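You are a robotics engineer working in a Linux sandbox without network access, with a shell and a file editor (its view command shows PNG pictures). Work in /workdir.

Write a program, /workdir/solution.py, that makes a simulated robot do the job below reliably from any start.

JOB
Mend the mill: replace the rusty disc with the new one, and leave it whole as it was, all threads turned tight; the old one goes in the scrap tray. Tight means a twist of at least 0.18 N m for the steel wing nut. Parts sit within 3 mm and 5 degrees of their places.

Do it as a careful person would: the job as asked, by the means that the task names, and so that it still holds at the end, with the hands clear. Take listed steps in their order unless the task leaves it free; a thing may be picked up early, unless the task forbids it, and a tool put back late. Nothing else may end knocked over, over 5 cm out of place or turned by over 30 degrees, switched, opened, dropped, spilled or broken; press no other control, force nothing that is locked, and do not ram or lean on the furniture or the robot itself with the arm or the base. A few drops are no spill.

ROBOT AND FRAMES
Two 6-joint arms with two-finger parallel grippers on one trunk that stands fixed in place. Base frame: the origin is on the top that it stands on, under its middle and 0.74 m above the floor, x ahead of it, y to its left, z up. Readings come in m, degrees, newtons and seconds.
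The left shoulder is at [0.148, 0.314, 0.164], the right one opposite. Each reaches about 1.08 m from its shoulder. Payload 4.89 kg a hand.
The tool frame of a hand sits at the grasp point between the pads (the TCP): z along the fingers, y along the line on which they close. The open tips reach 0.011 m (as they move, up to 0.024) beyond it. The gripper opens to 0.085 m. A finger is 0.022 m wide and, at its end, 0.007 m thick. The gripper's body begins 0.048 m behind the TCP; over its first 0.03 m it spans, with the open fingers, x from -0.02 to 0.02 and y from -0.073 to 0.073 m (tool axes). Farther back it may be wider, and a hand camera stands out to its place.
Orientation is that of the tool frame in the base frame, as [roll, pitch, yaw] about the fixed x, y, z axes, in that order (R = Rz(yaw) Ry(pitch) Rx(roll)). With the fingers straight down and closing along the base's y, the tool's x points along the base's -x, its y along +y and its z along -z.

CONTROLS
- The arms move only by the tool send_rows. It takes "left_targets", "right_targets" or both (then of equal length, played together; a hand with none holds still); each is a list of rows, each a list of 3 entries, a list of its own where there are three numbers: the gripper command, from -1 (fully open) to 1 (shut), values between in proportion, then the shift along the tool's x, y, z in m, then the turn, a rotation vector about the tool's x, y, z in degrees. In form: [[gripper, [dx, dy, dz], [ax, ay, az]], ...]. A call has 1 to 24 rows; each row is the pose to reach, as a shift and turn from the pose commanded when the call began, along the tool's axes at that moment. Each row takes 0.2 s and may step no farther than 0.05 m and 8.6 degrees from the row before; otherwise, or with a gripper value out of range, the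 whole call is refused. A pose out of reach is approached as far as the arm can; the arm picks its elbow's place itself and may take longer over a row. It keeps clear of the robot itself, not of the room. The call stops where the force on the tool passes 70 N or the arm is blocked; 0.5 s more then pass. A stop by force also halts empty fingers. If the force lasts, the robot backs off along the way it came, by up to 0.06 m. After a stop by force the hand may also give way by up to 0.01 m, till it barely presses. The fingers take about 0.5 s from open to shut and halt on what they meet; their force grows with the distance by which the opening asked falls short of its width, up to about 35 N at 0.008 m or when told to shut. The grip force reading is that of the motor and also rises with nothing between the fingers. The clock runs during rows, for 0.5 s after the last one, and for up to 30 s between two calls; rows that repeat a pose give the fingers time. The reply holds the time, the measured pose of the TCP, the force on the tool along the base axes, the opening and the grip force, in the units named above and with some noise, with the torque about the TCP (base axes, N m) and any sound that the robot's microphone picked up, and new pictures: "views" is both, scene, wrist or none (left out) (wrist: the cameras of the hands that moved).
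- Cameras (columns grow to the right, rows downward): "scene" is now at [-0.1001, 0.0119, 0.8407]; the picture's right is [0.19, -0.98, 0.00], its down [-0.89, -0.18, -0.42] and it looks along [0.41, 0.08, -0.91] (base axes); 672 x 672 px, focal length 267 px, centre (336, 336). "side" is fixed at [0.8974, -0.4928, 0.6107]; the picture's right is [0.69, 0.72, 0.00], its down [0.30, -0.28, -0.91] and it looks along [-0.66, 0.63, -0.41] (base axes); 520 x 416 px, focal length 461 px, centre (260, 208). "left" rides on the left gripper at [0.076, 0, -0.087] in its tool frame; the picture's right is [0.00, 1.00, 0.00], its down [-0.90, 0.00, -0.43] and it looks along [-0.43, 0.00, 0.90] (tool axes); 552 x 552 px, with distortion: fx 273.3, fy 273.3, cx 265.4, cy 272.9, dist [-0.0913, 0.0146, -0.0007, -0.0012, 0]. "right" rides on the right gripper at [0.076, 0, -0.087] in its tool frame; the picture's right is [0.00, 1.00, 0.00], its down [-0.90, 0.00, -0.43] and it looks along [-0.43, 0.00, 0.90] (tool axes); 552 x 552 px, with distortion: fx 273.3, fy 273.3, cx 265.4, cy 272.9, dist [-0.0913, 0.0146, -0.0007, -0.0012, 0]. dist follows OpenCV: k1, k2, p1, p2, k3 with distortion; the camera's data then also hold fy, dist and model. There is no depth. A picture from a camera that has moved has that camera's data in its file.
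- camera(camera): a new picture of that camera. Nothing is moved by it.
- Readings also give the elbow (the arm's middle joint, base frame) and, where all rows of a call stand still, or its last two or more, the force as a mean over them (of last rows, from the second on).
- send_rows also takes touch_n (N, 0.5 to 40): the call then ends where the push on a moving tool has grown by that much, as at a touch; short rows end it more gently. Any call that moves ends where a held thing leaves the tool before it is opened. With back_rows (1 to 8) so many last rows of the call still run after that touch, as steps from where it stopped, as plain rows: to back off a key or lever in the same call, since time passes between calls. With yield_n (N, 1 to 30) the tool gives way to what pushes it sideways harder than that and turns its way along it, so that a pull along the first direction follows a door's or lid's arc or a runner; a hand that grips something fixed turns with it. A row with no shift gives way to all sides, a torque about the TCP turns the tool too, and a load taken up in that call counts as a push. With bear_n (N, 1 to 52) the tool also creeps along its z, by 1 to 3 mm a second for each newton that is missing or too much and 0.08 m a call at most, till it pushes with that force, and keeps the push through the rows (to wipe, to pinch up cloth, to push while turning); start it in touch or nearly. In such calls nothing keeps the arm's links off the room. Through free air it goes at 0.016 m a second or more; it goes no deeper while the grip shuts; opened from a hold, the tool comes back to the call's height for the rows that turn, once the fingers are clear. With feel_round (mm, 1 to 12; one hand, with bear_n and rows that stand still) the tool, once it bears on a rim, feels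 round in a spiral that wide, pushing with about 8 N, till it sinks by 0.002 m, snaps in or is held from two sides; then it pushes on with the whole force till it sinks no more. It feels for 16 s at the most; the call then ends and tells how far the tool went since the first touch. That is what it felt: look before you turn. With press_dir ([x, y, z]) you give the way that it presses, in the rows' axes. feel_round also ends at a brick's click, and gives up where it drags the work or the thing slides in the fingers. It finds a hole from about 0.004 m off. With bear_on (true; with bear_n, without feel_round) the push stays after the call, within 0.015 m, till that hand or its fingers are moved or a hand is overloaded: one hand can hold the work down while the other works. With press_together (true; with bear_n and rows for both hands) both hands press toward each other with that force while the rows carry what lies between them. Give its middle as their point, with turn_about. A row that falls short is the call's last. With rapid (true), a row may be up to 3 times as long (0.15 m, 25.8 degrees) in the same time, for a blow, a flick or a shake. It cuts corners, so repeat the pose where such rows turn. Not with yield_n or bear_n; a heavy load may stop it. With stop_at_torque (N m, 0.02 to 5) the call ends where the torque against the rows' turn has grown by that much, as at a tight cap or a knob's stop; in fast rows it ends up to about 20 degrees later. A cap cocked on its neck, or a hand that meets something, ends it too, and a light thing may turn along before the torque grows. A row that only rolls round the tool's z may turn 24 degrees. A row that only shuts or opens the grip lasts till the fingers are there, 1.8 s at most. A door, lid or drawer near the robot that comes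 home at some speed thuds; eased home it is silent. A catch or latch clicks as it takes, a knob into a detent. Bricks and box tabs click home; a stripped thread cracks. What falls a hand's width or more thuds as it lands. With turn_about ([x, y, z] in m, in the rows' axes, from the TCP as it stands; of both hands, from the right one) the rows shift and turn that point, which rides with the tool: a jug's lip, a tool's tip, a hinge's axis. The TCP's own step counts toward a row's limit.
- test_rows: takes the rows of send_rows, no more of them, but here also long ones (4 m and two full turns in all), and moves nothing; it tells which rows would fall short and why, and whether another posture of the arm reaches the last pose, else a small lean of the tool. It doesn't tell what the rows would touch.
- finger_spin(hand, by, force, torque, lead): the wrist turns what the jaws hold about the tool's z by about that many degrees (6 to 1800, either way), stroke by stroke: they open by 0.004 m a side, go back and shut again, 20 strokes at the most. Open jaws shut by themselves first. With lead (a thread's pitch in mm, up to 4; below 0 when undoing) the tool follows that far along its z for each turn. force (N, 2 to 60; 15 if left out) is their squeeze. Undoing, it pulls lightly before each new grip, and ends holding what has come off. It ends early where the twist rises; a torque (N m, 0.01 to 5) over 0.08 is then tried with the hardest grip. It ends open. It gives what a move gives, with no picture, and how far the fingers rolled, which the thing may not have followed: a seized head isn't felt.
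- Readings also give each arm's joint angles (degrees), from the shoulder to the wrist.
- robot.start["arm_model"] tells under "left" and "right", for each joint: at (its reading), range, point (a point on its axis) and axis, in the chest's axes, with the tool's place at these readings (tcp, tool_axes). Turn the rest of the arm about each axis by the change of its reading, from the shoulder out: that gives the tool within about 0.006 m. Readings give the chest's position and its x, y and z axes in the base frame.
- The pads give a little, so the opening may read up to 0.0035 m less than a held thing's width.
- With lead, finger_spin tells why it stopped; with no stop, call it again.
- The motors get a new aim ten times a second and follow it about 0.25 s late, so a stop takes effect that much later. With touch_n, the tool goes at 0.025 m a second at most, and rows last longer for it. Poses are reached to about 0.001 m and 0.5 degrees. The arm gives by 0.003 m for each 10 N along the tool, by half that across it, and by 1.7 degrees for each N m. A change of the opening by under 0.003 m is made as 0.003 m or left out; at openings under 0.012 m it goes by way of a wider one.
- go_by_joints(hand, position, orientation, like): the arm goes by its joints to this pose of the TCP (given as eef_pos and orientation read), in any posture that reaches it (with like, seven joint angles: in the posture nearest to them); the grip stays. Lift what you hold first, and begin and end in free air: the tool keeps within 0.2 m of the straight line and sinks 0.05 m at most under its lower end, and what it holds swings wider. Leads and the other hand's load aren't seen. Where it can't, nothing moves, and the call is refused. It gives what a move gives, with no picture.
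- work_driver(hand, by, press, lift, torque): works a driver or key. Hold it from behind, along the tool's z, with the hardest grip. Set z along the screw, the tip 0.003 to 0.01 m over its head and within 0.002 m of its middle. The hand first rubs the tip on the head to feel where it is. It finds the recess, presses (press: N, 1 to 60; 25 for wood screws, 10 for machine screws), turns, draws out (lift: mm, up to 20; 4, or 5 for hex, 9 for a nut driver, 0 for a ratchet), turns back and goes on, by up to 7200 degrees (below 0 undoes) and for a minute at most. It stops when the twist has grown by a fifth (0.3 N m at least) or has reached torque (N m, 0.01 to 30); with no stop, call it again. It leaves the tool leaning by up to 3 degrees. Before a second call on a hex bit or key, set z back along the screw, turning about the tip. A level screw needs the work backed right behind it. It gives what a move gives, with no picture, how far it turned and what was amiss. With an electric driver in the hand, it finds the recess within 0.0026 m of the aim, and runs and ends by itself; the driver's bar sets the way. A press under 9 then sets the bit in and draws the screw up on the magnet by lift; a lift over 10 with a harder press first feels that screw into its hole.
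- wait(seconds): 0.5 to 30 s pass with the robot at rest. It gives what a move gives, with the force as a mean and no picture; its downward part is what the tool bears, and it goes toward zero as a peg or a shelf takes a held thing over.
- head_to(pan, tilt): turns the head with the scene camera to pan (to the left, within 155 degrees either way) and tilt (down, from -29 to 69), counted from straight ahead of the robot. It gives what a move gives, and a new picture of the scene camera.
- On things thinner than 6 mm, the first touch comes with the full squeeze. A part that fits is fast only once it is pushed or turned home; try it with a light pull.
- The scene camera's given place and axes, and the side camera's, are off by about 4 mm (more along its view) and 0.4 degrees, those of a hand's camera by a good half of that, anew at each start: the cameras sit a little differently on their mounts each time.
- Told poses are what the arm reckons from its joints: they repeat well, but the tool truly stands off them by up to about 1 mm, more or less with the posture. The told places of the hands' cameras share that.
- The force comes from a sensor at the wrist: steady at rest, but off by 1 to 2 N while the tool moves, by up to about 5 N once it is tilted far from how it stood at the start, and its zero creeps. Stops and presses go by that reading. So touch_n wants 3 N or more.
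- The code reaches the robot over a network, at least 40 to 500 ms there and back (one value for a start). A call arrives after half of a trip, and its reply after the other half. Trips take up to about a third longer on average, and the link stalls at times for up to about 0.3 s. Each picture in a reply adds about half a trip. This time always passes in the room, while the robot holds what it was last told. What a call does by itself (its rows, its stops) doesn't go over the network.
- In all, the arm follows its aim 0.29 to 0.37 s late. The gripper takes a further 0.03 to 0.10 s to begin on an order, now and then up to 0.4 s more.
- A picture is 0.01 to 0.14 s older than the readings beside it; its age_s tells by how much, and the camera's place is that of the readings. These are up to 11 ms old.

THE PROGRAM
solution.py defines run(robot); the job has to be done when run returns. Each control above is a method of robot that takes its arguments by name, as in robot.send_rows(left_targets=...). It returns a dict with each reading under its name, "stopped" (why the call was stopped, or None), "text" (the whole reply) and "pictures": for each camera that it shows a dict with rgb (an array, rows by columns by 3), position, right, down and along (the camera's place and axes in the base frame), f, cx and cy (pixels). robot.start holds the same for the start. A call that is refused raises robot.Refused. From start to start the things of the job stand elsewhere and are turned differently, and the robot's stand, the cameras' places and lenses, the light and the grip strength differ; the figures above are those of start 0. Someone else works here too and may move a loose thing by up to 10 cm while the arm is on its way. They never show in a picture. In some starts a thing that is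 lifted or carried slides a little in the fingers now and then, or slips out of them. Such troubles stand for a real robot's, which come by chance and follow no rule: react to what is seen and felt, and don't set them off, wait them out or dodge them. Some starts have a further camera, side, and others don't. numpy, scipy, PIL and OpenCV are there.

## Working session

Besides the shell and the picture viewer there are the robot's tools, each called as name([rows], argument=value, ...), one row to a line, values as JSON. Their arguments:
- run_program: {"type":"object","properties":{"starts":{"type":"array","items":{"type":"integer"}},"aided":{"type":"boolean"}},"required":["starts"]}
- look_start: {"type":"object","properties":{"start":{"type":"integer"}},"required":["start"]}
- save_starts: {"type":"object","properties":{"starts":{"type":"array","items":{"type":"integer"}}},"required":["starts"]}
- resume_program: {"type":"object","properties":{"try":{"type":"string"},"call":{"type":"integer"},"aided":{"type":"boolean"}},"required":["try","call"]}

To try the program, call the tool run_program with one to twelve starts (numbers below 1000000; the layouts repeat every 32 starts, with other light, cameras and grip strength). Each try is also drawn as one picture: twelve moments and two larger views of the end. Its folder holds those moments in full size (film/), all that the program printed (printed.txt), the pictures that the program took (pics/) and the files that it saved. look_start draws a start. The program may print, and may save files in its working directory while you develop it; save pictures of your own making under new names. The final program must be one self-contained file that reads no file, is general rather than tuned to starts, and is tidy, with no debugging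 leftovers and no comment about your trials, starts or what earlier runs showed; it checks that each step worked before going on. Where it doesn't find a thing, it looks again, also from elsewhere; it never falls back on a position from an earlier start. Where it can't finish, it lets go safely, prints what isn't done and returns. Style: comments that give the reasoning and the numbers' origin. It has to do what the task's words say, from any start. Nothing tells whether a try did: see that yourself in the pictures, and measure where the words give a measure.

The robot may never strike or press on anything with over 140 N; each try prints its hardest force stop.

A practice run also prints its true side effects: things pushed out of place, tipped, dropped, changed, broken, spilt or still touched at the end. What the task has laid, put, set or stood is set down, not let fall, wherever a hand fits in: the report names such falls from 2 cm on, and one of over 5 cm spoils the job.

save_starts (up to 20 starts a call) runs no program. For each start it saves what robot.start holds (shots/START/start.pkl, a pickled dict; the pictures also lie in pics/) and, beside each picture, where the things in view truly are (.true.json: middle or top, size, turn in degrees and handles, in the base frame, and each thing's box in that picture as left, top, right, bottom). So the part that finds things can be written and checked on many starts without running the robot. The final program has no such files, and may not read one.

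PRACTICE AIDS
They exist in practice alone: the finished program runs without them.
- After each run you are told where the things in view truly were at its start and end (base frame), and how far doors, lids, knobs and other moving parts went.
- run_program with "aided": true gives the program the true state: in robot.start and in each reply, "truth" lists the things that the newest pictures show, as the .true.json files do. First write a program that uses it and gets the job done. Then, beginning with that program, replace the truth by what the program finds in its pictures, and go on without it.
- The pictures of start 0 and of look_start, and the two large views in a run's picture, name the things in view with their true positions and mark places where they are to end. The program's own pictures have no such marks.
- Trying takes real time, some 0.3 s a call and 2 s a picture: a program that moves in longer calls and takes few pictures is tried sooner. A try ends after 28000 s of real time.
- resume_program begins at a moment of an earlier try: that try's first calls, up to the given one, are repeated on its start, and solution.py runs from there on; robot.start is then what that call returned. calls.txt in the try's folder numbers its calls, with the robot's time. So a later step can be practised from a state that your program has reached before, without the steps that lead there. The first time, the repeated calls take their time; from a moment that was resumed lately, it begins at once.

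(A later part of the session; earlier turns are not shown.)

run_program(starts=[300,301,303,304,305,307,308,313,315,317,320,323], aided=true)

```text
start 300: the program crashed; ended at 275 s after 152 calls; force stops 0; side effects: nix nut1 is still touched; picture: runs/048_start300/film.png
truly, at the start (base frame, m): new disc middle [0.202, -0.274, 0.021], turned -171.0 degrees; mill yoke middle [0.093, -0.1, 0.124], turned -180.0 degrees; steel wing nut middle [0.066, -0.16, 0.125], turned 177.0 degrees; steel wing nut middle [0.066, -0.04, 0.125], turned 177.0 degrees; rusty disc middle [0.108, -0.1, 0.124], turned 0.0 degrees; nix scrap top [0.109, 0.156, 0.004], turned -95.0 degrees; hand mill crank middle [0.315, -0.101, 0.053], turned to 0.0 degrees (shut 0.0, open 360.0); leaflet middle [0.423, 0.138, 0.133], turned -86.0 degrees
truly, at the end (base frame, m): new disc middle [-0.003, -0.12, 0.021], turned 5.0 degrees; mill yoke middle [0.093, -0.1, 0.124], turned -180.0 degrees; steel wing nut middle [0.066, -0.16, 0.125], turned 179.0 degrees; steel wing nut middle [-0.002, -0.201, 0.04], turned -1.0 degrees; rusty disc middle [0.108, -0.1, 0.124], turned 0.0 degrees; nix scrap top [0.109, 0.156, 0.004], turned -95.0 degrees; hand mill crank middle [0.315, -0.101, 0.053], turned to 0.0 degrees (shut 0.0, open 360.0); scrap tray middle [0.109, 0.156, 0.015], turned -95.0 degrees
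truly, parts that move: hand mill crank turns from 0 (shut) to 360 (open) degrees: 0 at the start, 0 to 0 on the way, 0 at the end
Traceback (most recent call last):
  File "solution.py", line 2224, in run
    try: job.free_hand();job.ready(name,kind);ok=True;break
         ~~~~~~~~~~~~~^^
  File "solution.py", line 1705, in free_hand
    self.set_down(*self.first_landing(name, kind, hold, opening, self.edge_goals(name, kind)))
    ~~~~~~~~~~~~~^^^^^^^^^^^^^^^^^^^^^^^^^^^^^^^^^^^^^^^^^^^^^^^^^^^^^^^^^^^^^^^^^^^^^^^^^^^^^
  File "solution.py", line 1591, in set_down
    hand.travel(raised(tool, 0.035))
    ~~~~~~~~~~~^^^^^^^^^^^^^^^^^^^^^
  File "solution.py", line 648, in travel
    poses = self.route(goal, room, seed, None if self.load is None else self.link.peril)
  File "solution.py", line 627, in route
    way = plan(self.arm, start, end, room, *how) if room(end)[0] > 0 else None
          ~~~~^^^^^^^^^^^^^^^^^^^^^^^^^^^^^^^^^^
  File "solution.py", line 417, in plan
    plain.sort(key=lambda way: length(way[::4]))
    ~~~~~~~~~~^^^^^^^^^^^^^^^^^^^^^^^^^^^^^^^^^^
  File "solution.py", line 417, in <lambda>
    plain.sort(key=lambda way: length(way[::4]))
                               ~~~~~~^^^^^^^^^^
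  File "solution.py", line 381, in length
    steps = (steps / 2 + norm(np.diff(places, axis=0))) * toll((places[1:] + places[:-1]) / 2)
                                                          ~~~~^^^^^^^^^^^^^^^^^^^^^^^^^^^^^^^^
  File "solution.py", line 483, in peril
    free = np.minimum(self.elbow_room(points) - 0.04, -self.over_bench(points) - 0.01)
                      ~~~~~~~~~~~~~~~^^^^^^^^
  File "solution.py", line 478, in elbow_room
    return np.min([solid(points * (1, 1, 0) + height * Z) for solid in solids for height in heights], 0)
                   ~~~~~^^^^^^^^^^^^^^^^^^^^^^^^^^^^^^^^^
  File "solution.py", line 1318, in clutter
    return outside(sample(apart, inside / CELL) + norm(flat - inside), points[..., 2] - TALL)
                   ~~~~~~^^^^^^^^^^^^^^^^^^^^^^
  File "solution.py", line 739, in sample
    values = cv2.remap(image, padded, None, cv2.INTER_LINEAR, borderMode=cv2.BORDER_REPLICATE)
cv2.error: OpenCV(4.12.0) /io/opencv/modules/imgproc/src/imgwarp.cpp:1703: error: (-215:Assertion failed) !_map1.empty() in function 'remap'

start 301: the program crashed; ended at 271 s after 147 calls; force stops 0; side effects: nix nut1 is still touched; picture: runs/048_start301/film.png
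truly, at the start (base frame, m): new disc middle [0.228, -0.031, 0.021], turned 177.0 degrees; mill yoke middle [0.092, 0.1, 0.124], turned 180.0 degrees; steel wing nut middle [0.066, 0.04, 0.125], turned 177.0 degrees; steel wing nut middle [0.066, 0.16, 0.125], turned 177.0 degrees; rusty disc middle [0.108, 0.1, 0.124], turned 0.0 degrees; nix scrap top [0.046, 0.236, 0.004], turned -51.0 degrees; leaflet middle [0.459, 0.321, 0.133], turned -96.0 degrees
truly, at the end (base frame, m): new disc middle [-0.005, -0.141, 0.021], turned -23.0 degrees; mill yoke middle [0.093, 0.1, 0.124], turned -180.0 degrees; steel wing nut middle [0.066, 0.04, 0.125], turned 178.0 degrees; steel wing nut middle [-0.005, -0.22, 0.04], turned 0.0 degrees; rusty disc middle [0.108, 0.1, 0.124], turned 0.0 degrees; nix scrap top [0.046, 0.236, 0.004], turned -51.0 degrees
truly, parts that move: hand mill crank turns from 0 (shut) to 360 (open) degrees: 0 at the start, 0 to 0 on the way, 0 at the end
Traceback (most recent call last):
  File "solution.py", line 2224, in run
    try: job.free_hand();job.ready(name,kind);ok=True;break
         ~~~~~~~~~~~~~^^
  File "solution.py", line 1705, in free_hand
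    self.set_down(*self.first_landing(name, kind, hold, opening, self.edge_goals(name, kind)))
    ~~~~~~~~~~~~~^^^^^^^^^^^^^^^^^^^^^^^^^^^^^^^^^^^^^^^^^^^^^^^^^^^^^^^^^^^^^^^^^^^^^^^^^^^^^
  File "solution.py", line 1591, in set_down
    hand.travel(raised(tool, 0.035))
    ~~~~~~~~~~~^^^^^^^^^^^^^^^^^^^^^
  File "solution.py", line 648, in travel
    poses = self.route(goal, room, seed, None if self.load is None else self.link.peril)
  File "solution.py", line 627, in route
    way = plan(self.arm, start, end, room, *how) if room(end)[0] > 0 else None
          ~~~~^^^^^^^^^^^^^^^^^^^^^^^^^^^^^^^^^^
  File "solution.py", line 417, in plan
    plain.sort(key=lambda way: length(way[::4]))
    ~~~~~~~~~~^^^^^^^^^^^^^^^^^^^^^^^^^^^^^^^^^^
  File "solution.py", line 417, in <lambda>
    plain.sort(key=lambda way: length(way[::4]))
                               ~~~~~~^^^^^^^^^^
  File "solution.py", line 381, in length
    steps = (steps / 2 + norm(np.diff(places, axis=0))) * toll((places[1:] + places[:-1]) / 2)
                                                          ~~~~^^^^^^^^^^^^^^^^^^^^^^^^^^^^^^^^
  File "solution.py", line 483, in peril
    free = np.minimum(self.elbow_room(points) - 0.04, -self.over_bench(points) - 0.01)
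                      ~~~~~~~~~~~~~~~^^^^^^^^
  File "solution.py", line 478, in elbow_room
    return np.min([solid(points * (1, 1, 0) + height * Z) for solid in solids for height in heights], 0)
                   ~~~~~^^^^^^^^^^^^^^^^^^^^^^^^^^^^^^^^^
  File "solution.py", line 1318, in clutter
    return outside(sample(apart, inside / CELL) + norm(flat - inside), points[..., 2] - TALL)
                   ~~~~~~^^^^^^^^^^^^^^^^^^^^^^
  File "solution.py", line 739, in sample
    values = cv2.remap(image, padded, None, cv2.INTER_LINEAR, borderMode=cv2.BORDER_REPLICATE)
cv2.error: OpenCV(4.12.0) /io/opencv/modules/imgproc/src/imgwarp.cpp:1703: error: (-215:Assertion failed) !_map1.empty() in function 'remap'

start 303: the program crashed; ended at 295 s after 145 calls; force stops 0; side effects: nix nut1 is still touched; picture: runs/048_start303/film.png
truly, at the start (base frame, m): new disc middle [0.087, -0.189, 0.021], turned 107.0 degrees; mill yoke middle [0.092, 0.0, 0.124], turned 180.0 degrees; steel wing nut middle [0.066, -0.06, 0.125], turned 177.0 degrees; steel wing nut middle [0.066, 0.06, 0.125], turned 177.0 degrees; rusty disc middle [0.108, 0.0, 0.124], turned 0.0 degrees; nix scrap top [0.081, 0.198, 0.004], turned -108.0 degrees; leaflet middle [0.355, 0.341, 0.133], turned -87.0 degrees; hand mill crank middle [0.315, -0.001, 0.053], turned to 0.0 degrees (shut 0.0, open 360.0)
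truly, at the end (base frame, m): new disc middle [-0.003, -0.14, 0.021], turned -83.0 degrees; mill yoke middle [0.093, 0.0, 0.124], turned -180.0 degrees; steel wing nut middle [0.066, -0.06, 0.125], turned -178.0 degrees; steel wing nut middle [-0.002, -0.221, 0.04], turned 0.0 degrees; rusty disc middle [0.108, 0.0, 0.124], turned 0.0 degrees; nix scrap top [0.081, 0.198, 0.004], turned -108.0 degrees; hand mill crank middle [0.315, -0.001, 0.053], turned to 0.0 degrees (shut 0.0, open 360.0); scrap tray middle [0.081, 0.198, 0.015], turned -108.0 degrees
truly, parts that move: hand mill crank turns from 0 (shut) to 360 (open) degrees: 0 at the start, 0 to 0 on the way, 0 at the end
Traceback (most recent call last):
  File "solution.py", line 2224, in run
    try: job.free_hand();job.ready(name,kind);ok=True;break
         ~~~~~~~~~~~~~^^
  File "solution.py", line 1705, in free_hand
    self.set_down(*self.first_landing(name, kind, hold, opening, self.edge_goals(name, kind)))
    ~~~~~~~~~~~~~^^^^^^^^^^^^^^^^^^^^^^^^^^^^^^^^^^^^^^^^^^^^^^^^^^^^^^^^^^^^^^^^^^^^^^^^^^^^^
  File "solution.py", line 1591, in set_down
    hand.travel(raised(tool, 0.035))
    ~~~~~~~~~~~^^^^^^^^^^^^^^^^^^^^^
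  File "solution.py", line 648, in travel
    poses = self.route(goal, room, seed, None if self.load is None else self.link.peril)
  File "solution.py", line 627, in route
    way = plan(self.arm, start, end, room, *how) if room(end)[0] > 0 else None
          ~~~~^^^^^^^^^^^^^^^^^^^^^^^^^^^^^^^^^^
  File "solution.py", line 417, in plan
    plain.sort(key=lambda way: length(way[::4]))
    ~~~~~~~~~~^^^^^^^^^^^^^^^^^^^^^^^^^^^^^^^^^^
  File "solution.py", line 417, in <lambda>
    plain.sort(key=lambda way: length(way[::4]))
                               ~~~~~~^^^^^^^^^^
  File "solution.py", line 381, in length
    steps = (steps / 2 + norm(np.diff(places, axis=0))) * toll((places[1:] + places[:-1]) / 2)
                                                          ~~~~^^^^^^^^^^^^^^^^^^^^^^^^^^^^^^^^
  File "solution.py", line 483, in peril
    free = np.minimum(self.elbow_room(points) - 0.04, -self.over_bench(points) - 0.01)
                      ~~~~~~~~~~~~~~~^^^^^^^^
  File "solution.py", line 478, in elbow_room
    return np.min([solid(points * (1, 1, 0) + height * Z) for solid in solids for height in heights], 0)
                   ~~~~~^^^^^^^^^^^^^^^^^^^^^^^^^^^^^^^^^
  File "solution.py", line 1318, in clutter
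    return outside(sample(apart, inside / CELL) + norm(flat - inside), points[..., 2] - TALL)
                   ~~~~~~^^^^^^^^^^^^^^^^^^^^^^
  File "solution.py", line 739, in sample
    values = cv2.remap(image, padded, None, cv2.INTER_LINEAR, borderMode=cv2.BORDER_REPLICATE)
cv2.error: OpenCV(4.12.0) /io/opencv/modules/imgproc/src/imgwarp.cpp:1703: error: (-215:Assertion failed) !_map1.empty() in function 'remap'

start 304: the program crashed; ended at 406 s after 232 calls; force stops 0; side effects: nix nut1 is still touched; picture: runs/048_start304/film.png
truly, at the start (base frame, m): leaflet middle [0.354, 0.406, 0.133], turned -82.0 degrees
truly, at the end (base frame, m): new disc middle [-0.003, -0.14, 0.021], turned -53.0 degrees; mill yoke middle [0.093, 0.1, 0.124], turned -180.0 degrees; steel wing nut middle [0.066, 0.04, 0.125], turned -180.0 degrees; steel wing nut middle [-0.003, -0.22, 0.04], turned 0.0 degrees; rusty disc middle [0.108, 0.1, 0.124], turned 0.0 degrees; scrap tray middle [0.086, 0.211, 0.015], turned -114.0 degrees
truly, parts that move: hand mill crank turns from 0 (shut) to 360 (open) degrees: 0 at the start, 0 to 0 on the way, 0 at the end
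Trouble: a part slipped out of the fingers.
Traceback (most recent call last):
  File "solution.py", line 2224, in run
    try: job.free_hand();job.ready(name,kind);ok=True;break
         ~~~~~~~~~~~~~^^
  File "solution.py", line 1705, in free_hand
    self.set_down(*self.first_landing(name, kind, hold, opening, self.edge_goals(name, kind)))
    ~~~~~~~~~~~~~^^^^^^^^^^^^^^^^^^^^^^^^^^^^^^^^^^^^^^^^^^^^^^^^^^^^^^^^^^^^^^^^^^^^^^^^^^^^^
  File "solution.py", line 1591, in set_down
    hand.travel(raised(tool, 0.035))
    ~~~~~~~~~~~^^^^^^^^^^^^^^^^^^^^^
  File "solution.py", line 648, in travel
    poses = self.route(goal, room, seed, None if self.load is None else self.link.peril)
  File "solution.py", line 627, in route
    way = plan(self.arm, start, end, room, *how) if room(end)[0] > 0 else None
          ~~~~^^^^^^^^^^^^^^^^^^^^^^^^^^^^^^^^^^
  File "solution.py", line 417, in plan
    plain.sort(key=lambda way: length(way[::4]))
    ~~~~~~~~~~^^^^^^^^^^^^^^^^^^^^^^^^^^^^^^^^^^
  File "solution.py", line 417, in <lambda>
    plain.sort(key=lambda way: length(way[::4]))
                               ~~~~~~^^^^^^^^^^
  File "solution.py", line 381, in length
    steps = (steps / 2 + norm(np.diff(places, axis=0))) * toll((places[1:] + places[:-1]) / 2)
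                                                          ~~~~^^^^^^^^^^^^^^^^^^^^^^^^^^^^^^^^
  File "solution.py", line 483, in peril
    free = np.minimum(self.elbow_room(points) - 0.04, -self.over_bench(points) - 0.01)
                      ~~~~~~~~~~~~~~~^^^^^^^^
  File "solution.py", line 478, in elbow_room
    return np.min([solid(points * (1, 1, 0) + height * Z) for solid in solids for height in heights], 0)
                   ~~~~~^^^^^^^^^^^^^^^^^^^^^^^^^^^^^^^^^
  File "solution.py", line 1318, in clutter
    return outside(sample(apart, inside / CELL) + norm(flat - inside), points[..., 2] - TALL)
                   ~~~~~~^^^^^^^^^^^^^^^^^^^^^^
  File "solution.py", line 739, in sample
    values = cv2.remap(image, padded, None, cv2.INTER_LINEAR, borderMode=cv2.BORDER_REPLICATE)
cv2.error: OpenCV(4.12.0) /io/opencv/modules/imgproc/src/imgwarp.cpp:1703: error: (-215:Assertion failed) !_map1.empty() in function 'remap'

start 305: the program crashed; ended at 703 s after 371 calls; force stops 0; side effects: nix nut1 is still touched; picture: runs/048_start305/film.png
truly, at the start (base frame, m): new disc middle [0.259, -0.176, 0.021], turned -42.0 degrees; mill yoke middle [0.093, -0.05, 0.124], turned -180.0 degrees; steel wing nut middle [0.066, -0.11, 0.125], turned 177.0 degrees; steel wing nut middle [0.066, 0.01, 0.125], turned 177.0 degrees; rusty disc middle [0.108, -0.05, 0.124], turned 0.0 degrees; nix scrap top [0.04, 0.149, 0.004], turned -95.0 degrees; leaflet middle [0.449, 0.222, 0.133], turned -96.0 degrees; hand mill crank middle [0.315, -0.051, 0.053], turned to 0.0 degrees (shut 0.0, open 360.0)
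truly, at the end (base frame, m): new disc middle [-0.005, -0.121, 0.021], turned -179.0 degrees; mill yoke middle [0.093, -0.05, 0.124], turned -180.0 degrees; steel wing nut middle [0.066, -0.11, 0.125], turned 174.0 degrees; steel wing nut middle [-0.003, -0.211, 0.04], turned 1.0 degrees; rusty disc middle [0.108, -0.05, 0.124], turned 0.0 degrees; nix scrap top [0.04, 0.149, 0.004], turned -95.0 degrees; scrap tray middle [0.04, 0.149, 0.015], turned -95.0 degrees; hand mill crank middle [0.315, -0.051, 0.053], turned to 0.0 degrees (shut 0.0, open 360.0)
truly, parts that move: hand mill crank turns from 0 (shut) to 360 (open) degrees: 0 at the start, 0 to 0 on the way, 0 at the end
Traceback (most recent call last):
  File "solution.py", line 2224, in run
    try: job.free_hand();job.ready(name,kind);ok=True;break
         ~~~~~~~~~~~~~^^
  File "solution.py", line 1705, in free_hand
    self.set_down(*self.first_landing(name, kind, hold, opening, self.edge_goals(name, kind)))
    ~~~~~~~~~~~~~^^^^^^^^^^^^^^^^^^^^^^^^^^^^^^^^^^^^^^^^^^^^^^^^^^^^^^^^^^^^^^^^^^^^^^^^^^^^^
  File "solution.py", line 1591, in set_down
    hand.travel(raised(tool, 0.035))
    ~~~~~~~~~~~^^^^^^^^^^^^^^^^^^^^^
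  File "solution.py", line 648, in travel
    poses = self.route(goal, room, seed, None if self.load is None else self.link.peril)
  File "solution.py", line 627, in route
    way = plan(self.arm, start, end, room, *how) if room(end)[0] > 0 else None
          ~~~~^^^^^^^^^^^^^^^^^^^^^^^^^^^^^^^^^^
  File "solution.py", line 417, in plan
    plain.sort(key=lambda way: length(way[::4]))
    ~~~~~~~~~~^^^^^^^^^^^^^^^^^^^^^^^^^^^^^^^^^^
  File "solution.py", line 417, in <lambda>
    plain.sort(key=lambda way: length(way[::4]))
                               ~~~~~~^^^^^^^^^^
  File "solution.py", line 381, in length
    steps = (steps / 2 + norm(np.diff(places, axis=0))) * toll((places[1:] + places[:-1]) / 2)
                                                          ~~~~^^^^^^^^^^^^^^^^^^^^^^^^^^^^^^^^
  File "solution.py", line 483, in peril
    free = np.minimum(self.elbow_room(points) - 0.04, -self.over_bench(points) - 0.01)
                      ~~~~~~~~~~~~~~~^^^^^^^^
  File "solution.py", line 478, in elbow_room
    return np.min([solid(points * (1, 1, 0) + height * Z) for solid in solids for height in heights], 0)
                   ~~~~~^^^^^^^^^^^^^^^^^^^^^^^^^^^^^^^^^
  File "solution.py", line 1318, in clutter
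    return outside(sample(apart, inside / CELL) + norm(flat - inside), points[..., 2] - TALL)
                   ~~~~~~^^^^^^^^^^^^^^^^^^^^^^
  File "solution.py", line 739, in sample
    values = cv2.remap(image, padded, None, cv2.INTER_LINEAR, borderMode=cv2.BORDER_REPLICATE)
cv2.error: OpenCV(4.12.0) /io/opencv/modules/imgproc/src/imgwarp.cpp:1703: error: (-215:Assertion failed) !_map1.empty() in function 'remap'

start 307: the program ran to its end; ended at 1470 s after 699 calls; force stops 0; side effects: none; picture: runs/048_start307/film.png
truly, at the start (base frame, m): new disc middle [0.024, -0.115, 0.021], turned 107.0 degrees; mill yoke middle [0.092, 0.05, 0.124], turned 180.0 degrees; steel wing nut middle [0.066, -0.01, 0.125], turned 177.0 degrees; steel wing nut middle [0.066, 0.11, 0.125], turned 177.0 degrees; rusty disc middle [0.108, 0.05, 0.124], turned 0.0 degrees; nix scrap top [0.066, 0.153, 0.004], turned -81.0 degrees; leaflet middle [0.372, 0.379, 0.133], turned -97.0 degrees
truly, at the end (base frame, m): new disc middle [-0.003, -0.141, 0.021], turned -89.0 degrees; mill yoke middle [0.092, 0.05, 0.124], turned 105.0 degrees; steel wing nut middle [0.066, -0.01, 0.125], turned 140.0 degrees; steel wing nut middle [0.065, 0.046, 0.006], turned 102.0 degrees; rusty disc middle [0.107, 0.05, 0.124], turned 90.0 degrees; nix scrap top [0.066, 0.153, 0.004], turned -81.0 degrees; leaflet middle [0.372, 0.379, 0.133], turned -97.0 degrees; scrap tray middle [0.066, 0.153, 0.015], turned -81.0 degrees; hand mill crank middle [0.315, 0.049, 0.053], turned to 0.0 degrees (shut 0.0, open 360.0)
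truly, parts that move: hand mill crank turns from 0 (shut) to 360 (open) degrees: 0 at the start, 0 to 0 on the way, 0 at the end
Trouble: a part slipped out of the fingers.
Trouble: the fingers missed the first nut.
Trouble: a part slipped out of the fingers.
Trouble: the fingers missed the first nut.
Trouble: the fingers missed the first nut.
['T', 'ok', 'f', 'f', 'f', 'LOST']

start 308: the program crashed; ended at 357 s after 187 calls; force stops 0; side effects: nix nut1 is still touched; picture: runs/048_start308/film.png
truly, at the start (base frame, m): new disc middle [0.25, -0.291, 0.021], turned -31.0 degrees; mill yoke middle [0.093, -0.05, 0.124], turned -180.0 degrees; steel wing nut middle [0.066, -0.11, 0.125], turned 177.0 degrees; steel wing nut middle [0.066, 0.01, 0.125], turned 177.0 degrees; rusty disc middle [0.108, -0.05, 0.124], turned 0.0 degrees; nix scrap top [0.133, 0.13, 0.004], turned -84.0 degrees; hand mill crank middle [0.315, -0.051, 0.053], turned to 0.0 degrees (shut 0.0, open 360.0); leaflet middle [0.448, 0.228, 0.133], turned -89.0 degrees
truly, at the end (base frame, m): new disc middle [-0.004, -0.119, 0.021], turned -168.0 degrees; mill yoke middle [0.093, -0.05, 0.124], turned -180.0 degrees; steel wing nut middle [0.066, -0.11, 0.125], turned 179.0 degrees; steel wing nut middle [-0.005, -0.2, 0.04], turned -1.0 degrees; rusty disc middle [0.108, -0.05, 0.124], turned 0.0 degrees; nix scrap top [0.133, 0.13, 0.004], turned -84.0 degrees; scrap tray middle [0.133, 0.13, 0.015], turned -84.0 degrees; hand mill crank middle [0.315, -0.051, 0.053], turned to 0.0 degrees (shut 0.0, open 360.0)
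truly, parts that move: hand mill crank turns from 0 (shut) to 360 (open) degrees: 0 at the start, 0 to 0 on the way, 0 at the end
Traceback (most recent call last):
  File "solution.py", line 2224, in run
    try: job.free_hand();job.ready(name,kind);ok=True;break
         ~~~~~~~~~~~~~^^
  File "solution.py", line 1705, in free_hand
    self.set_down(*self.first_landing(name, kind, hold, opening, self.edge_goals(name, kind)))
    ~~~~~~~~~~~~~^^^^^^^^^^^^^^^^^^^^^^^^^^^^^^^^^^^^^^^^^^^^^^^^^^^^^^^^^^^^^^^^^^^^^^^^^^^^^
  File "solution.py", line 1591, in set_down
    hand.travel(raised(tool, 0.035))
    ~~~~~~~~~~~^^^^^^^^^^^^^^^^^^^^^
  File "solution.py", line 648, in travel
    poses = self.route(goal, room, seed, None if self.load is None else self.link.peril)
  File "solution.py", line 627, in route
    way = plan(self.arm, start, end, room, *how) if room(end)[0] > 0 else None
          ~~~~^^^^^^^^^^^^^^^^^^^^^^^^^^^^^^^^^^
  File "solution.py", line 417, in plan
    plain.sort(key=lambda way: length(way[::4]))
    ~~~~~~~~~~^^^^^^^^^^^^^^^^^^^^^^^^^^^^^^^^^^
  File "solution.py", line 417, in <lambda>
    plain.sort(key=lambda way: length(way[::4]))
                               ~~~~~~^^^^^^^^^^
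  File "solution.py", line 381, in length
    steps = (steps / 2 + norm(np.diff(places, axis=0))) * toll((places[1:] + places[:-1]) / 2)
                                                          ~~~~^^^^^^^^^^^^^^^^^^^^^^^^^^^^^^^^
  File "solution.py", line 483, in peril
    free = np.minimum(self.elbow_room(points) - 0.04, -self.over_bench(points) - 0.01)
                      ~~~~~~~~~~~~~~~^^^^^^^^
  File "solution.py", line 478, in elbow_room
    return np.min([solid(points * (1, 1, 0) + height * Z) for solid in solids for height in heights], 0)
                   ~~~~~^^^^^^^^^^^^^^^^^^^^^^^^^^^^^^^^^
  File "solution.py", line 1318, in clutter
    return outside(sample(apart, inside / CELL) + norm(flat - inside), points[..., 2] - TALL)
                   ~~~~~~^^^^^^^^^^^^^^^^^^^^^^
  File "solution.py", line 739, in sample
    values = cv2.remap(image, padded, None, cv2.INTER_LINEAR, borderMode=cv2.BORDER_REPLICATE)
cv2.error: OpenCV(4.12.0) /io/opencv/modules/imgproc/src/imgwarp.cpp:1703: error: (-215:Assertion failed) !_map1.empty() in function 'remap'

start 313: the program ran to its end; ended at 447 s after 226 calls; force stops 0; side effects: none; picture: runs/048_start313/film.png
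truly, at the start (base frame, m): new disc middle [0.138, -0.163, 0.021], turned 173.0 degrees; mill yoke middle [0.092, 0.0, 0.124], turned 180.0 degrees; steel wing nut middle [0.066, -0.06, 0.125], turned 177.0 degrees; steel wing nut middle [0.066, 0.06, 0.125], turned 177.0 degrees; rusty disc middle [0.108, 0.0, 0.124], turned 0.0 degrees; nix scrap top [0.055, 0.181, 0.004], turned -114.0 degrees; leaflet middle [0.356, 0.352, 0.133], turned -78.0 degrees; hand mill crank middle [0.315, -0.001, 0.053], turned to 0.0 degrees (shut 0.0, open 360.0)
truly, at the end (base frame, m): new disc middle [-0.005, -0.139, 0.021], turned -22.0 degrees; mill yoke middle [0.093, 0.0, 0.124], turned -180.0 degrees; steel wing nut middle [0.066, -0.06, 0.125], turned -177.0 degrees; steel wing nut middle [0.112, 0.097, 0.01], turned -60.0 degrees; rusty disc middle [0.108, 0.0, 0.124], turned 0.0 degrees; nix scrap top [0.055, 0.181, 0.004], turned -114.0 degrees
truly, parts that move: hand mill crank turns from 0 (shut) to 360 (open) degrees: 0 at the start, 0 to 0 on the way, 0 at the end
['f', 'f', 'f', 'LOST']

start 315: the program crashed; ended at 314 s after 142 calls; force stops 0; side effects: nix nut1 is still touched; picture: runs/048_start315/film.png
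truly, at the start (base frame, m): new disc middle [0.243, -0.153, 0.021], turned -120.0 degrees; mill yoke middle [0.092, 0.0, 0.124], turned 180.0 degrees; steel wing nut middle [0.066, -0.06, 0.125], turned 177.0 degrees; steel wing nut middle [0.066, 0.06, 0.125], turned 177.0 degrees; rusty disc middle [0.108, 0.0, 0.124], turned 0.0 degrees; nix scrap top [0.158, 0.227, 0.004], turned -84.0 degrees; leaflet middle [0.431, 0.354, 0.133], turned -101.0 degrees; hand mill crank middle [0.315, -0.001, 0.053], turned to 0.0 degrees (shut 0.0, open 360.0)
truly, at the end (base frame, m): new disc middle [-0.005, -0.132, 0.021], turned 119.0 degrees; mill yoke middle [0.093, 0.0, 0.124], turned -180.0 degrees; steel wing nut middle [0.066, -0.06, 0.125], turned -179.0 degrees; steel wing nut middle [-0.003, -0.212, 0.04], turned 0.0 degrees; rusty disc middle [0.108, 0.0, 0.124], turned 0.0 degrees; nix scrap top [0.158, 0.227, 0.004], turned -84.0 degrees; hand mill crank middle [0.315, -0.001, 0.053], turned to 0.0 degrees (shut 0.0, open 360.0)
truly, parts that move: hand mill crank turns from 0 (shut) to 360 (open) degrees: 0 at the start, 0 to 0 on the way, 0 at the end
Traceback (most recent call last):
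  File "solution.py", line 2224, in run
    try: job.free_hand();job.ready(name,kind);ok=True;break
         ~~~~~~~~~~~~~^^
  File "solution.py", line 1705, in free_hand
    self.set_down(*self.first_landing(name, kind, hold, opening, self.edge_goals(name, kind)))
    ~~~~~~~~~~~~~^^^^^^^^^^^^^^^^^^^^^^^^^^^^^^^^^^^^^^^^^^^^^^^^^^^^^^^^^^^^^^^^^^^^^^^^^^^^^
  File "solution.py", line 1591, in set_down
    hand.travel(raised(tool, 0.035))
    ~~~~~~~~~~~^^^^^^^^^^^^^^^^^^^^^
  File "solution.py", line 648, in travel
    poses = self.route(goal, room, seed, None if self.load is None else self.link.peril)
  File "solution.py", line 627, in route
    way = plan(self.arm, start, end, room, *how) if room(end)[0] > 0 else None
          ~~~~^^^^^^^^^^^^^^^^^^^^^^^^^^^^^^^^^^
  File "solution.py", line 417, in plan
    plain.sort(key=lambda way: length(way[::4]))
    ~~~~~~~~~~^^^^^^^^^^^^^^^^^^^^^^^^^^^^^^^^^^
  File "solution.py", line 417, in <lambda>
    plain.sort(key=lambda way: length(way[::4]))
                               ~~~~~~^^^^^^^^^^
  File "solution.py", line 381, in length
    steps = (steps / 2 + norm(np.diff(places, axis=0))) * toll((places[1:] + places[:-1]) / 2)
                                                          ~~~~^^^^^^^^^^^^^^^^^^^^^^^^^^^^^^^^
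  File "solution.py", line 483, in peril
    free = np.minimum(self.elbow_room(points) - 0.04, -self.over_bench(points) - 0.01)
                      ~~~~~~~~~~~~~~~^^^^^^^^
  File "solution.py", line 478, in elbow_room
    return np.min([solid(points * (1, 1, 0) + height * Z) for solid in solids for height in heights], 0)
                   ~~~~~^^^^^^^^^^^^^^^^^^^^^^^^^^^^^^^^^
  File "solution.py", line 1318, in clutter
    return outside(sample(apart, inside / CELL) + norm(flat - inside), points[..., 2] - TALL)
                   ~~~~~~^^^^^^^^^^^^^^^^^^^^^^
  File "solution.py", line 739, in sample
    values = cv2.remap(image, padded, None, cv2.INTER_LINEAR, borderMode=cv2.BORDER_REPLICATE)
cv2.error: OpenCV(4.12.0) /io/opencv/modules/imgproc/src/imgwarp.cpp:1703: error: (-215:Assertion failed) !_map1.empty() in function 'remap'

start 317: the program crashed; ended at 840 s after 499 calls; force stops 0; side effects: nix nut1 is still touched; picture: runs/048_start317/film.png
truly, at the start (base frame, m): new disc middle [0.263, 0.0, 0.021], turned 139.0 degrees; mill yoke middle [0.092, 0.1, 0.124], turned 180.0 degrees; steel wing nut middle [0.066, 0.04, 0.125], turned 177.0 degrees; steel wing nut middle [0.066, 0.16, 0.125], turned 177.0 degrees; rusty disc middle [0.108, 0.1, 0.124], turned 0.0 degrees; nix scrap top [0.103, 0.268, 0.004], turned -84.0 degrees; leaflet middle [0.379, 0.365, 0.133], turned -80.0 degrees
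truly, at the end (base frame, m): new disc middle [-0.005, -0.139, 0.021], turned 52.0 degrees; mill yoke middle [0.093, 0.1, 0.124], turned -180.0 degrees; steel wing nut middle [0.066, 0.04, 0.125], turned 177.0 degrees; steel wing nut middle [-0.005, -0.219, 0.04], turned 179.0 degrees; rusty disc middle [0.108, 0.1, 0.124], turned 0.0 degrees; nix scrap top [0.103, 0.268, 0.004], turned -84.0 degrees
truly, parts that move: hand mill crank turns from 0 (shut) to 360 (open) degrees: 0 at the start, 0 to 0 on the way, 0 at the end
Trouble: a part slipped out of the fingers.
Trouble: a part slipped out of the fingers.
Traceback (most recent call last):
  File "solution.py", line 2224, in run
    try: job.free_hand();job.ready(name,kind);ok=True;break
         ~~~~~~~~~~~~~^^
  File "solution.py", line 1705, in free_hand
    self.set_down(*self.first_landing(name, kind, hold, opening, self.edge_goals(name, kind)))
    ~~~~~~~~~~~~~^^^^^^^^^^^^^^^^^^^^^^^^^^^^^^^^^^^^^^^^^^^^^^^^^^^^^^^^^^^^^^^^^^^^^^^^^^^^^
  File "solution.py", line 1591, in set_down
    hand.travel(raised(tool, 0.035))
    ~~~~~~~~~~~^^^^^^^^^^^^^^^^^^^^^
  File "solution.py", line 648, in travel
    poses = self.route(goal, room, seed, None if self.load is None else self.link.peril)
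  File "solution.py", line 627, in route
    way = plan(self.arm, start, end, room, *how) if room(end)[0] > 0 else None
          ~~~~^^^^^^^^^^^^^^^^^^^^^^^^^^^^^^^^^^
  File "solution.py", line 417, in plan
    plain.sort(key=lambda way: length(way[::4]))
    ~~~~~~~~~~^^^^^^^^^^^^^^^^^^^^^^^^^^^^^^^^^^
  File "solution.py", line 417, in <lambda>
    plain.sort(key=lambda way: length(way[::4]))
                               ~~~~~~^^^^^^^^^^
  File "solution.py", line 381, in length
    steps = (steps / 2 + norm(np.diff(places, axis=0))) * toll((places[1:] + places[:-1]) / 2)
                                                          ~~~~^^^^^^^^^^^^^^^^^^^^^^^^^^^^^^^^
  File "solution.py", line 483, in peril
    free = np.minimum(self.elbow_room(points) - 0.04, -self.over_bench(points) - 0.01)
                      ~~~~~~~~~~~~~~~^^^^^^^^
  File "solution.py", line 478, in elbow_room
    return np.min([solid(points * (1, 1, 0) + height * Z) for solid in solids for height in heights], 0)
                   ~~~~~^^^^^^^^^^^^^^^^^^^^^^^^^^^^^^^^^
  File "solution.py", line 1318, in clutter
    return outside(sample(apart, inside / CELL) + norm(flat - inside), points[..., 2] - TALL)
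                   ~~~~~~^^^^^^^^^^^^^^^^^^^^^^
  File "solution.py", line 739, in sample
    values = cv2.remap(image, padded, None, cv2.INTER_LINEAR, borderMode=cv2.BORDER_REPLICATE)
cv2.error: OpenCV(4.12.0) /io/opencv/modules/imgproc/src/imgwarp.cpp:1703: error: (-215:Assertion failed) !_map1.empty() in function 'remap'

start 320: the program ran to its end; ended at 705 s after 333 calls; force stops 0; side effects: none; picture: runs/048_start320/film.png
truly, at the start (base frame, m): new disc middle [0.135, 0.173, 0.021], turned -25.0 degrees; mill yoke middle [0.108, 0.1, 0.124], turned 0.0 degrees; steel wing nut middle [0.134, 0.16, 0.125], turned -3.0 degrees; steel wing nut middle [0.134, 0.04, 0.125], turned -3.0 degrees; rusty disc middle [0.092, 0.1, 0.124], turned 180.0 degrees; nix scrap top [0.145, -0.12, 0.004], turned 87.0 degrees
truly, at the end (base frame, m): 
truly, parts that move: hand mill crank turns from 0 (shut) to 360 (open) degrees: 0 at the start, 0 to 0 on the way, 0 at the end
['T', 'ok', 'f', 'f', 'f', 'LOST']

start 323: the program crashed; ended at 478 s after 222 calls; force stops 0; side effects: nix nut1 is still touched; picture: runs/048_start323/film.png
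truly, at the start (base frame, m): new disc middle [0.325, 0.02, 0.021], turned 133.0 degrees; mill yoke middle [0.092, 0.1, 0.124], turned 180.0 degrees; steel wing nut middle [0.066, 0.04, 0.125], turned 177.0 degrees; steel wing nut middle [0.066, 0.16, 0.125], turned 177.0 degrees; rusty disc middle [0.108, 0.1, 0.124], turned 0.0 degrees; nix scrap top [0.038, 0.191, 0.004], turned -73.0 degrees; hand mill crank middle [0.315, 0.099, 0.053], turned to 0.0 degrees (shut 0.0, open 360.0); leaflet middle [0.426, 0.418, 0.133], turned -90.0 degrees
truly, at the end (base frame, m): new disc middle [-0.005, -0.141, 0.021], turned -63.0 degrees; mill yoke middle [0.093, 0.1, 0.124], turned -180.0 degrees; steel wing nut middle [0.066, 0.04, 0.125], turned -179.0 degrees; steel wing nut middle [-0.005, -0.22, 0.04], turned 0.0 degrees; rusty disc middle [0.108, 0.1, 0.124], turned 0.0 degrees; nix scrap top [0.038, 0.191, 0.004], turned -73.0 degrees; scrap tray middle [0.038, 0.191, 0.015], turned -73.0 degrees
truly, parts that move: hand mill crank turns from 0 (shut) to 360 (open) degrees: 0 at the start, 0 to 0 on the way, 0 at the end
Traceback (most recent call last):
  File "solution.py", line 2224, in run
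    try: job.free_hand();job.ready(name,kind);ok=True;break
         ~~~~~~~~~~~~~^^
  File "solution.py", line 1705, in free_hand
    self.set_down(*self.first_landing(name, kind, hold, opening, self.edge_goals(name, kind)))
    ~~~~~~~~~~~~~^^^^^^^^^^^^^^^^^^^^^^^^^^^^^^^^^^^^^^^^^^^^^^^^^^^^^^^^^^^^^^^^^^^^^^^^^^^^^
  File "solution.py", line 1591, in set_down
    hand.travel(raised(tool, 0.035))
    ~~~~~~~~~~~^^^^^^^^^^^^^^^^^^^^^
  File "solution.py", line 648, in travel
    poses = self.route(goal, room, seed, None if self.load is None else self.link.peril)
  File "solution.py", line 627, in route
    way = plan(self.arm, start, end, room, *how) if room(end)[0] > 0 else None
          ~~~~^^^^^^^^^^^^^^^^^^^^^^^^^^^^^^^^^^
  File "solution.py", line 417, in plan
    plain.sort(key=lambda way: length(way[::4]))
    ~~~~~~~~~~^^^^^^^^^^^^^^^^^^^^^^^^^^^^^^^^^^
  File "solution.py", line 417, in <lambda>
    plain.sort(key=lambda way: length(way[::4]))
                               ~~~~~~^^^^^^^^^^
  File "solution.py", line 381, in length
    steps = (steps / 2 + norm(np.diff(places, axis=0))) * toll((places[1:] + places[:-1]) / 2)
                                                          ~~~~^^^^^^^^^^^^^^^^^^^^^^^^^^^^^^^^
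  File "solution.py", line 483, in peril
    free = np.minimum(self.elbow_room(points) - 0.04, -self.over_bench(points) - 0.01)
                      ~~~~~~~~~~~~~~~^^^^^^^^
  File "solution.py", line 478, in elbow_room
    return np.min([solid(points * (1, 1, 0) + height * Z) for solid in solids for height in heights], 0)
                   ~~~~~^^^^^^^^^^^^^^^^^^^^^^^^^^^^^^^^^
  File "solution.py", line 1318, in clutter
    return outside(sample(apart, inside / CELL) + norm(flat - inside), points[..., 2] - TALL)
                   ~~~~~~^^^^^^^^^^^^^^^^^^^^^^
  File "solution.py", line 739, in sample
    values = cv2.remap(image, padded, None, cv2.INTER_LINEAR, borderMode=cv2.BORDER_REPLICATE)
cv2.error: OpenCV(4.12.0) /io/opencv/modules/imgproc/src/imgwarp.cpp:1703: error: (-215:Assertion failed) !_map1.empty() in function 'remap'
```

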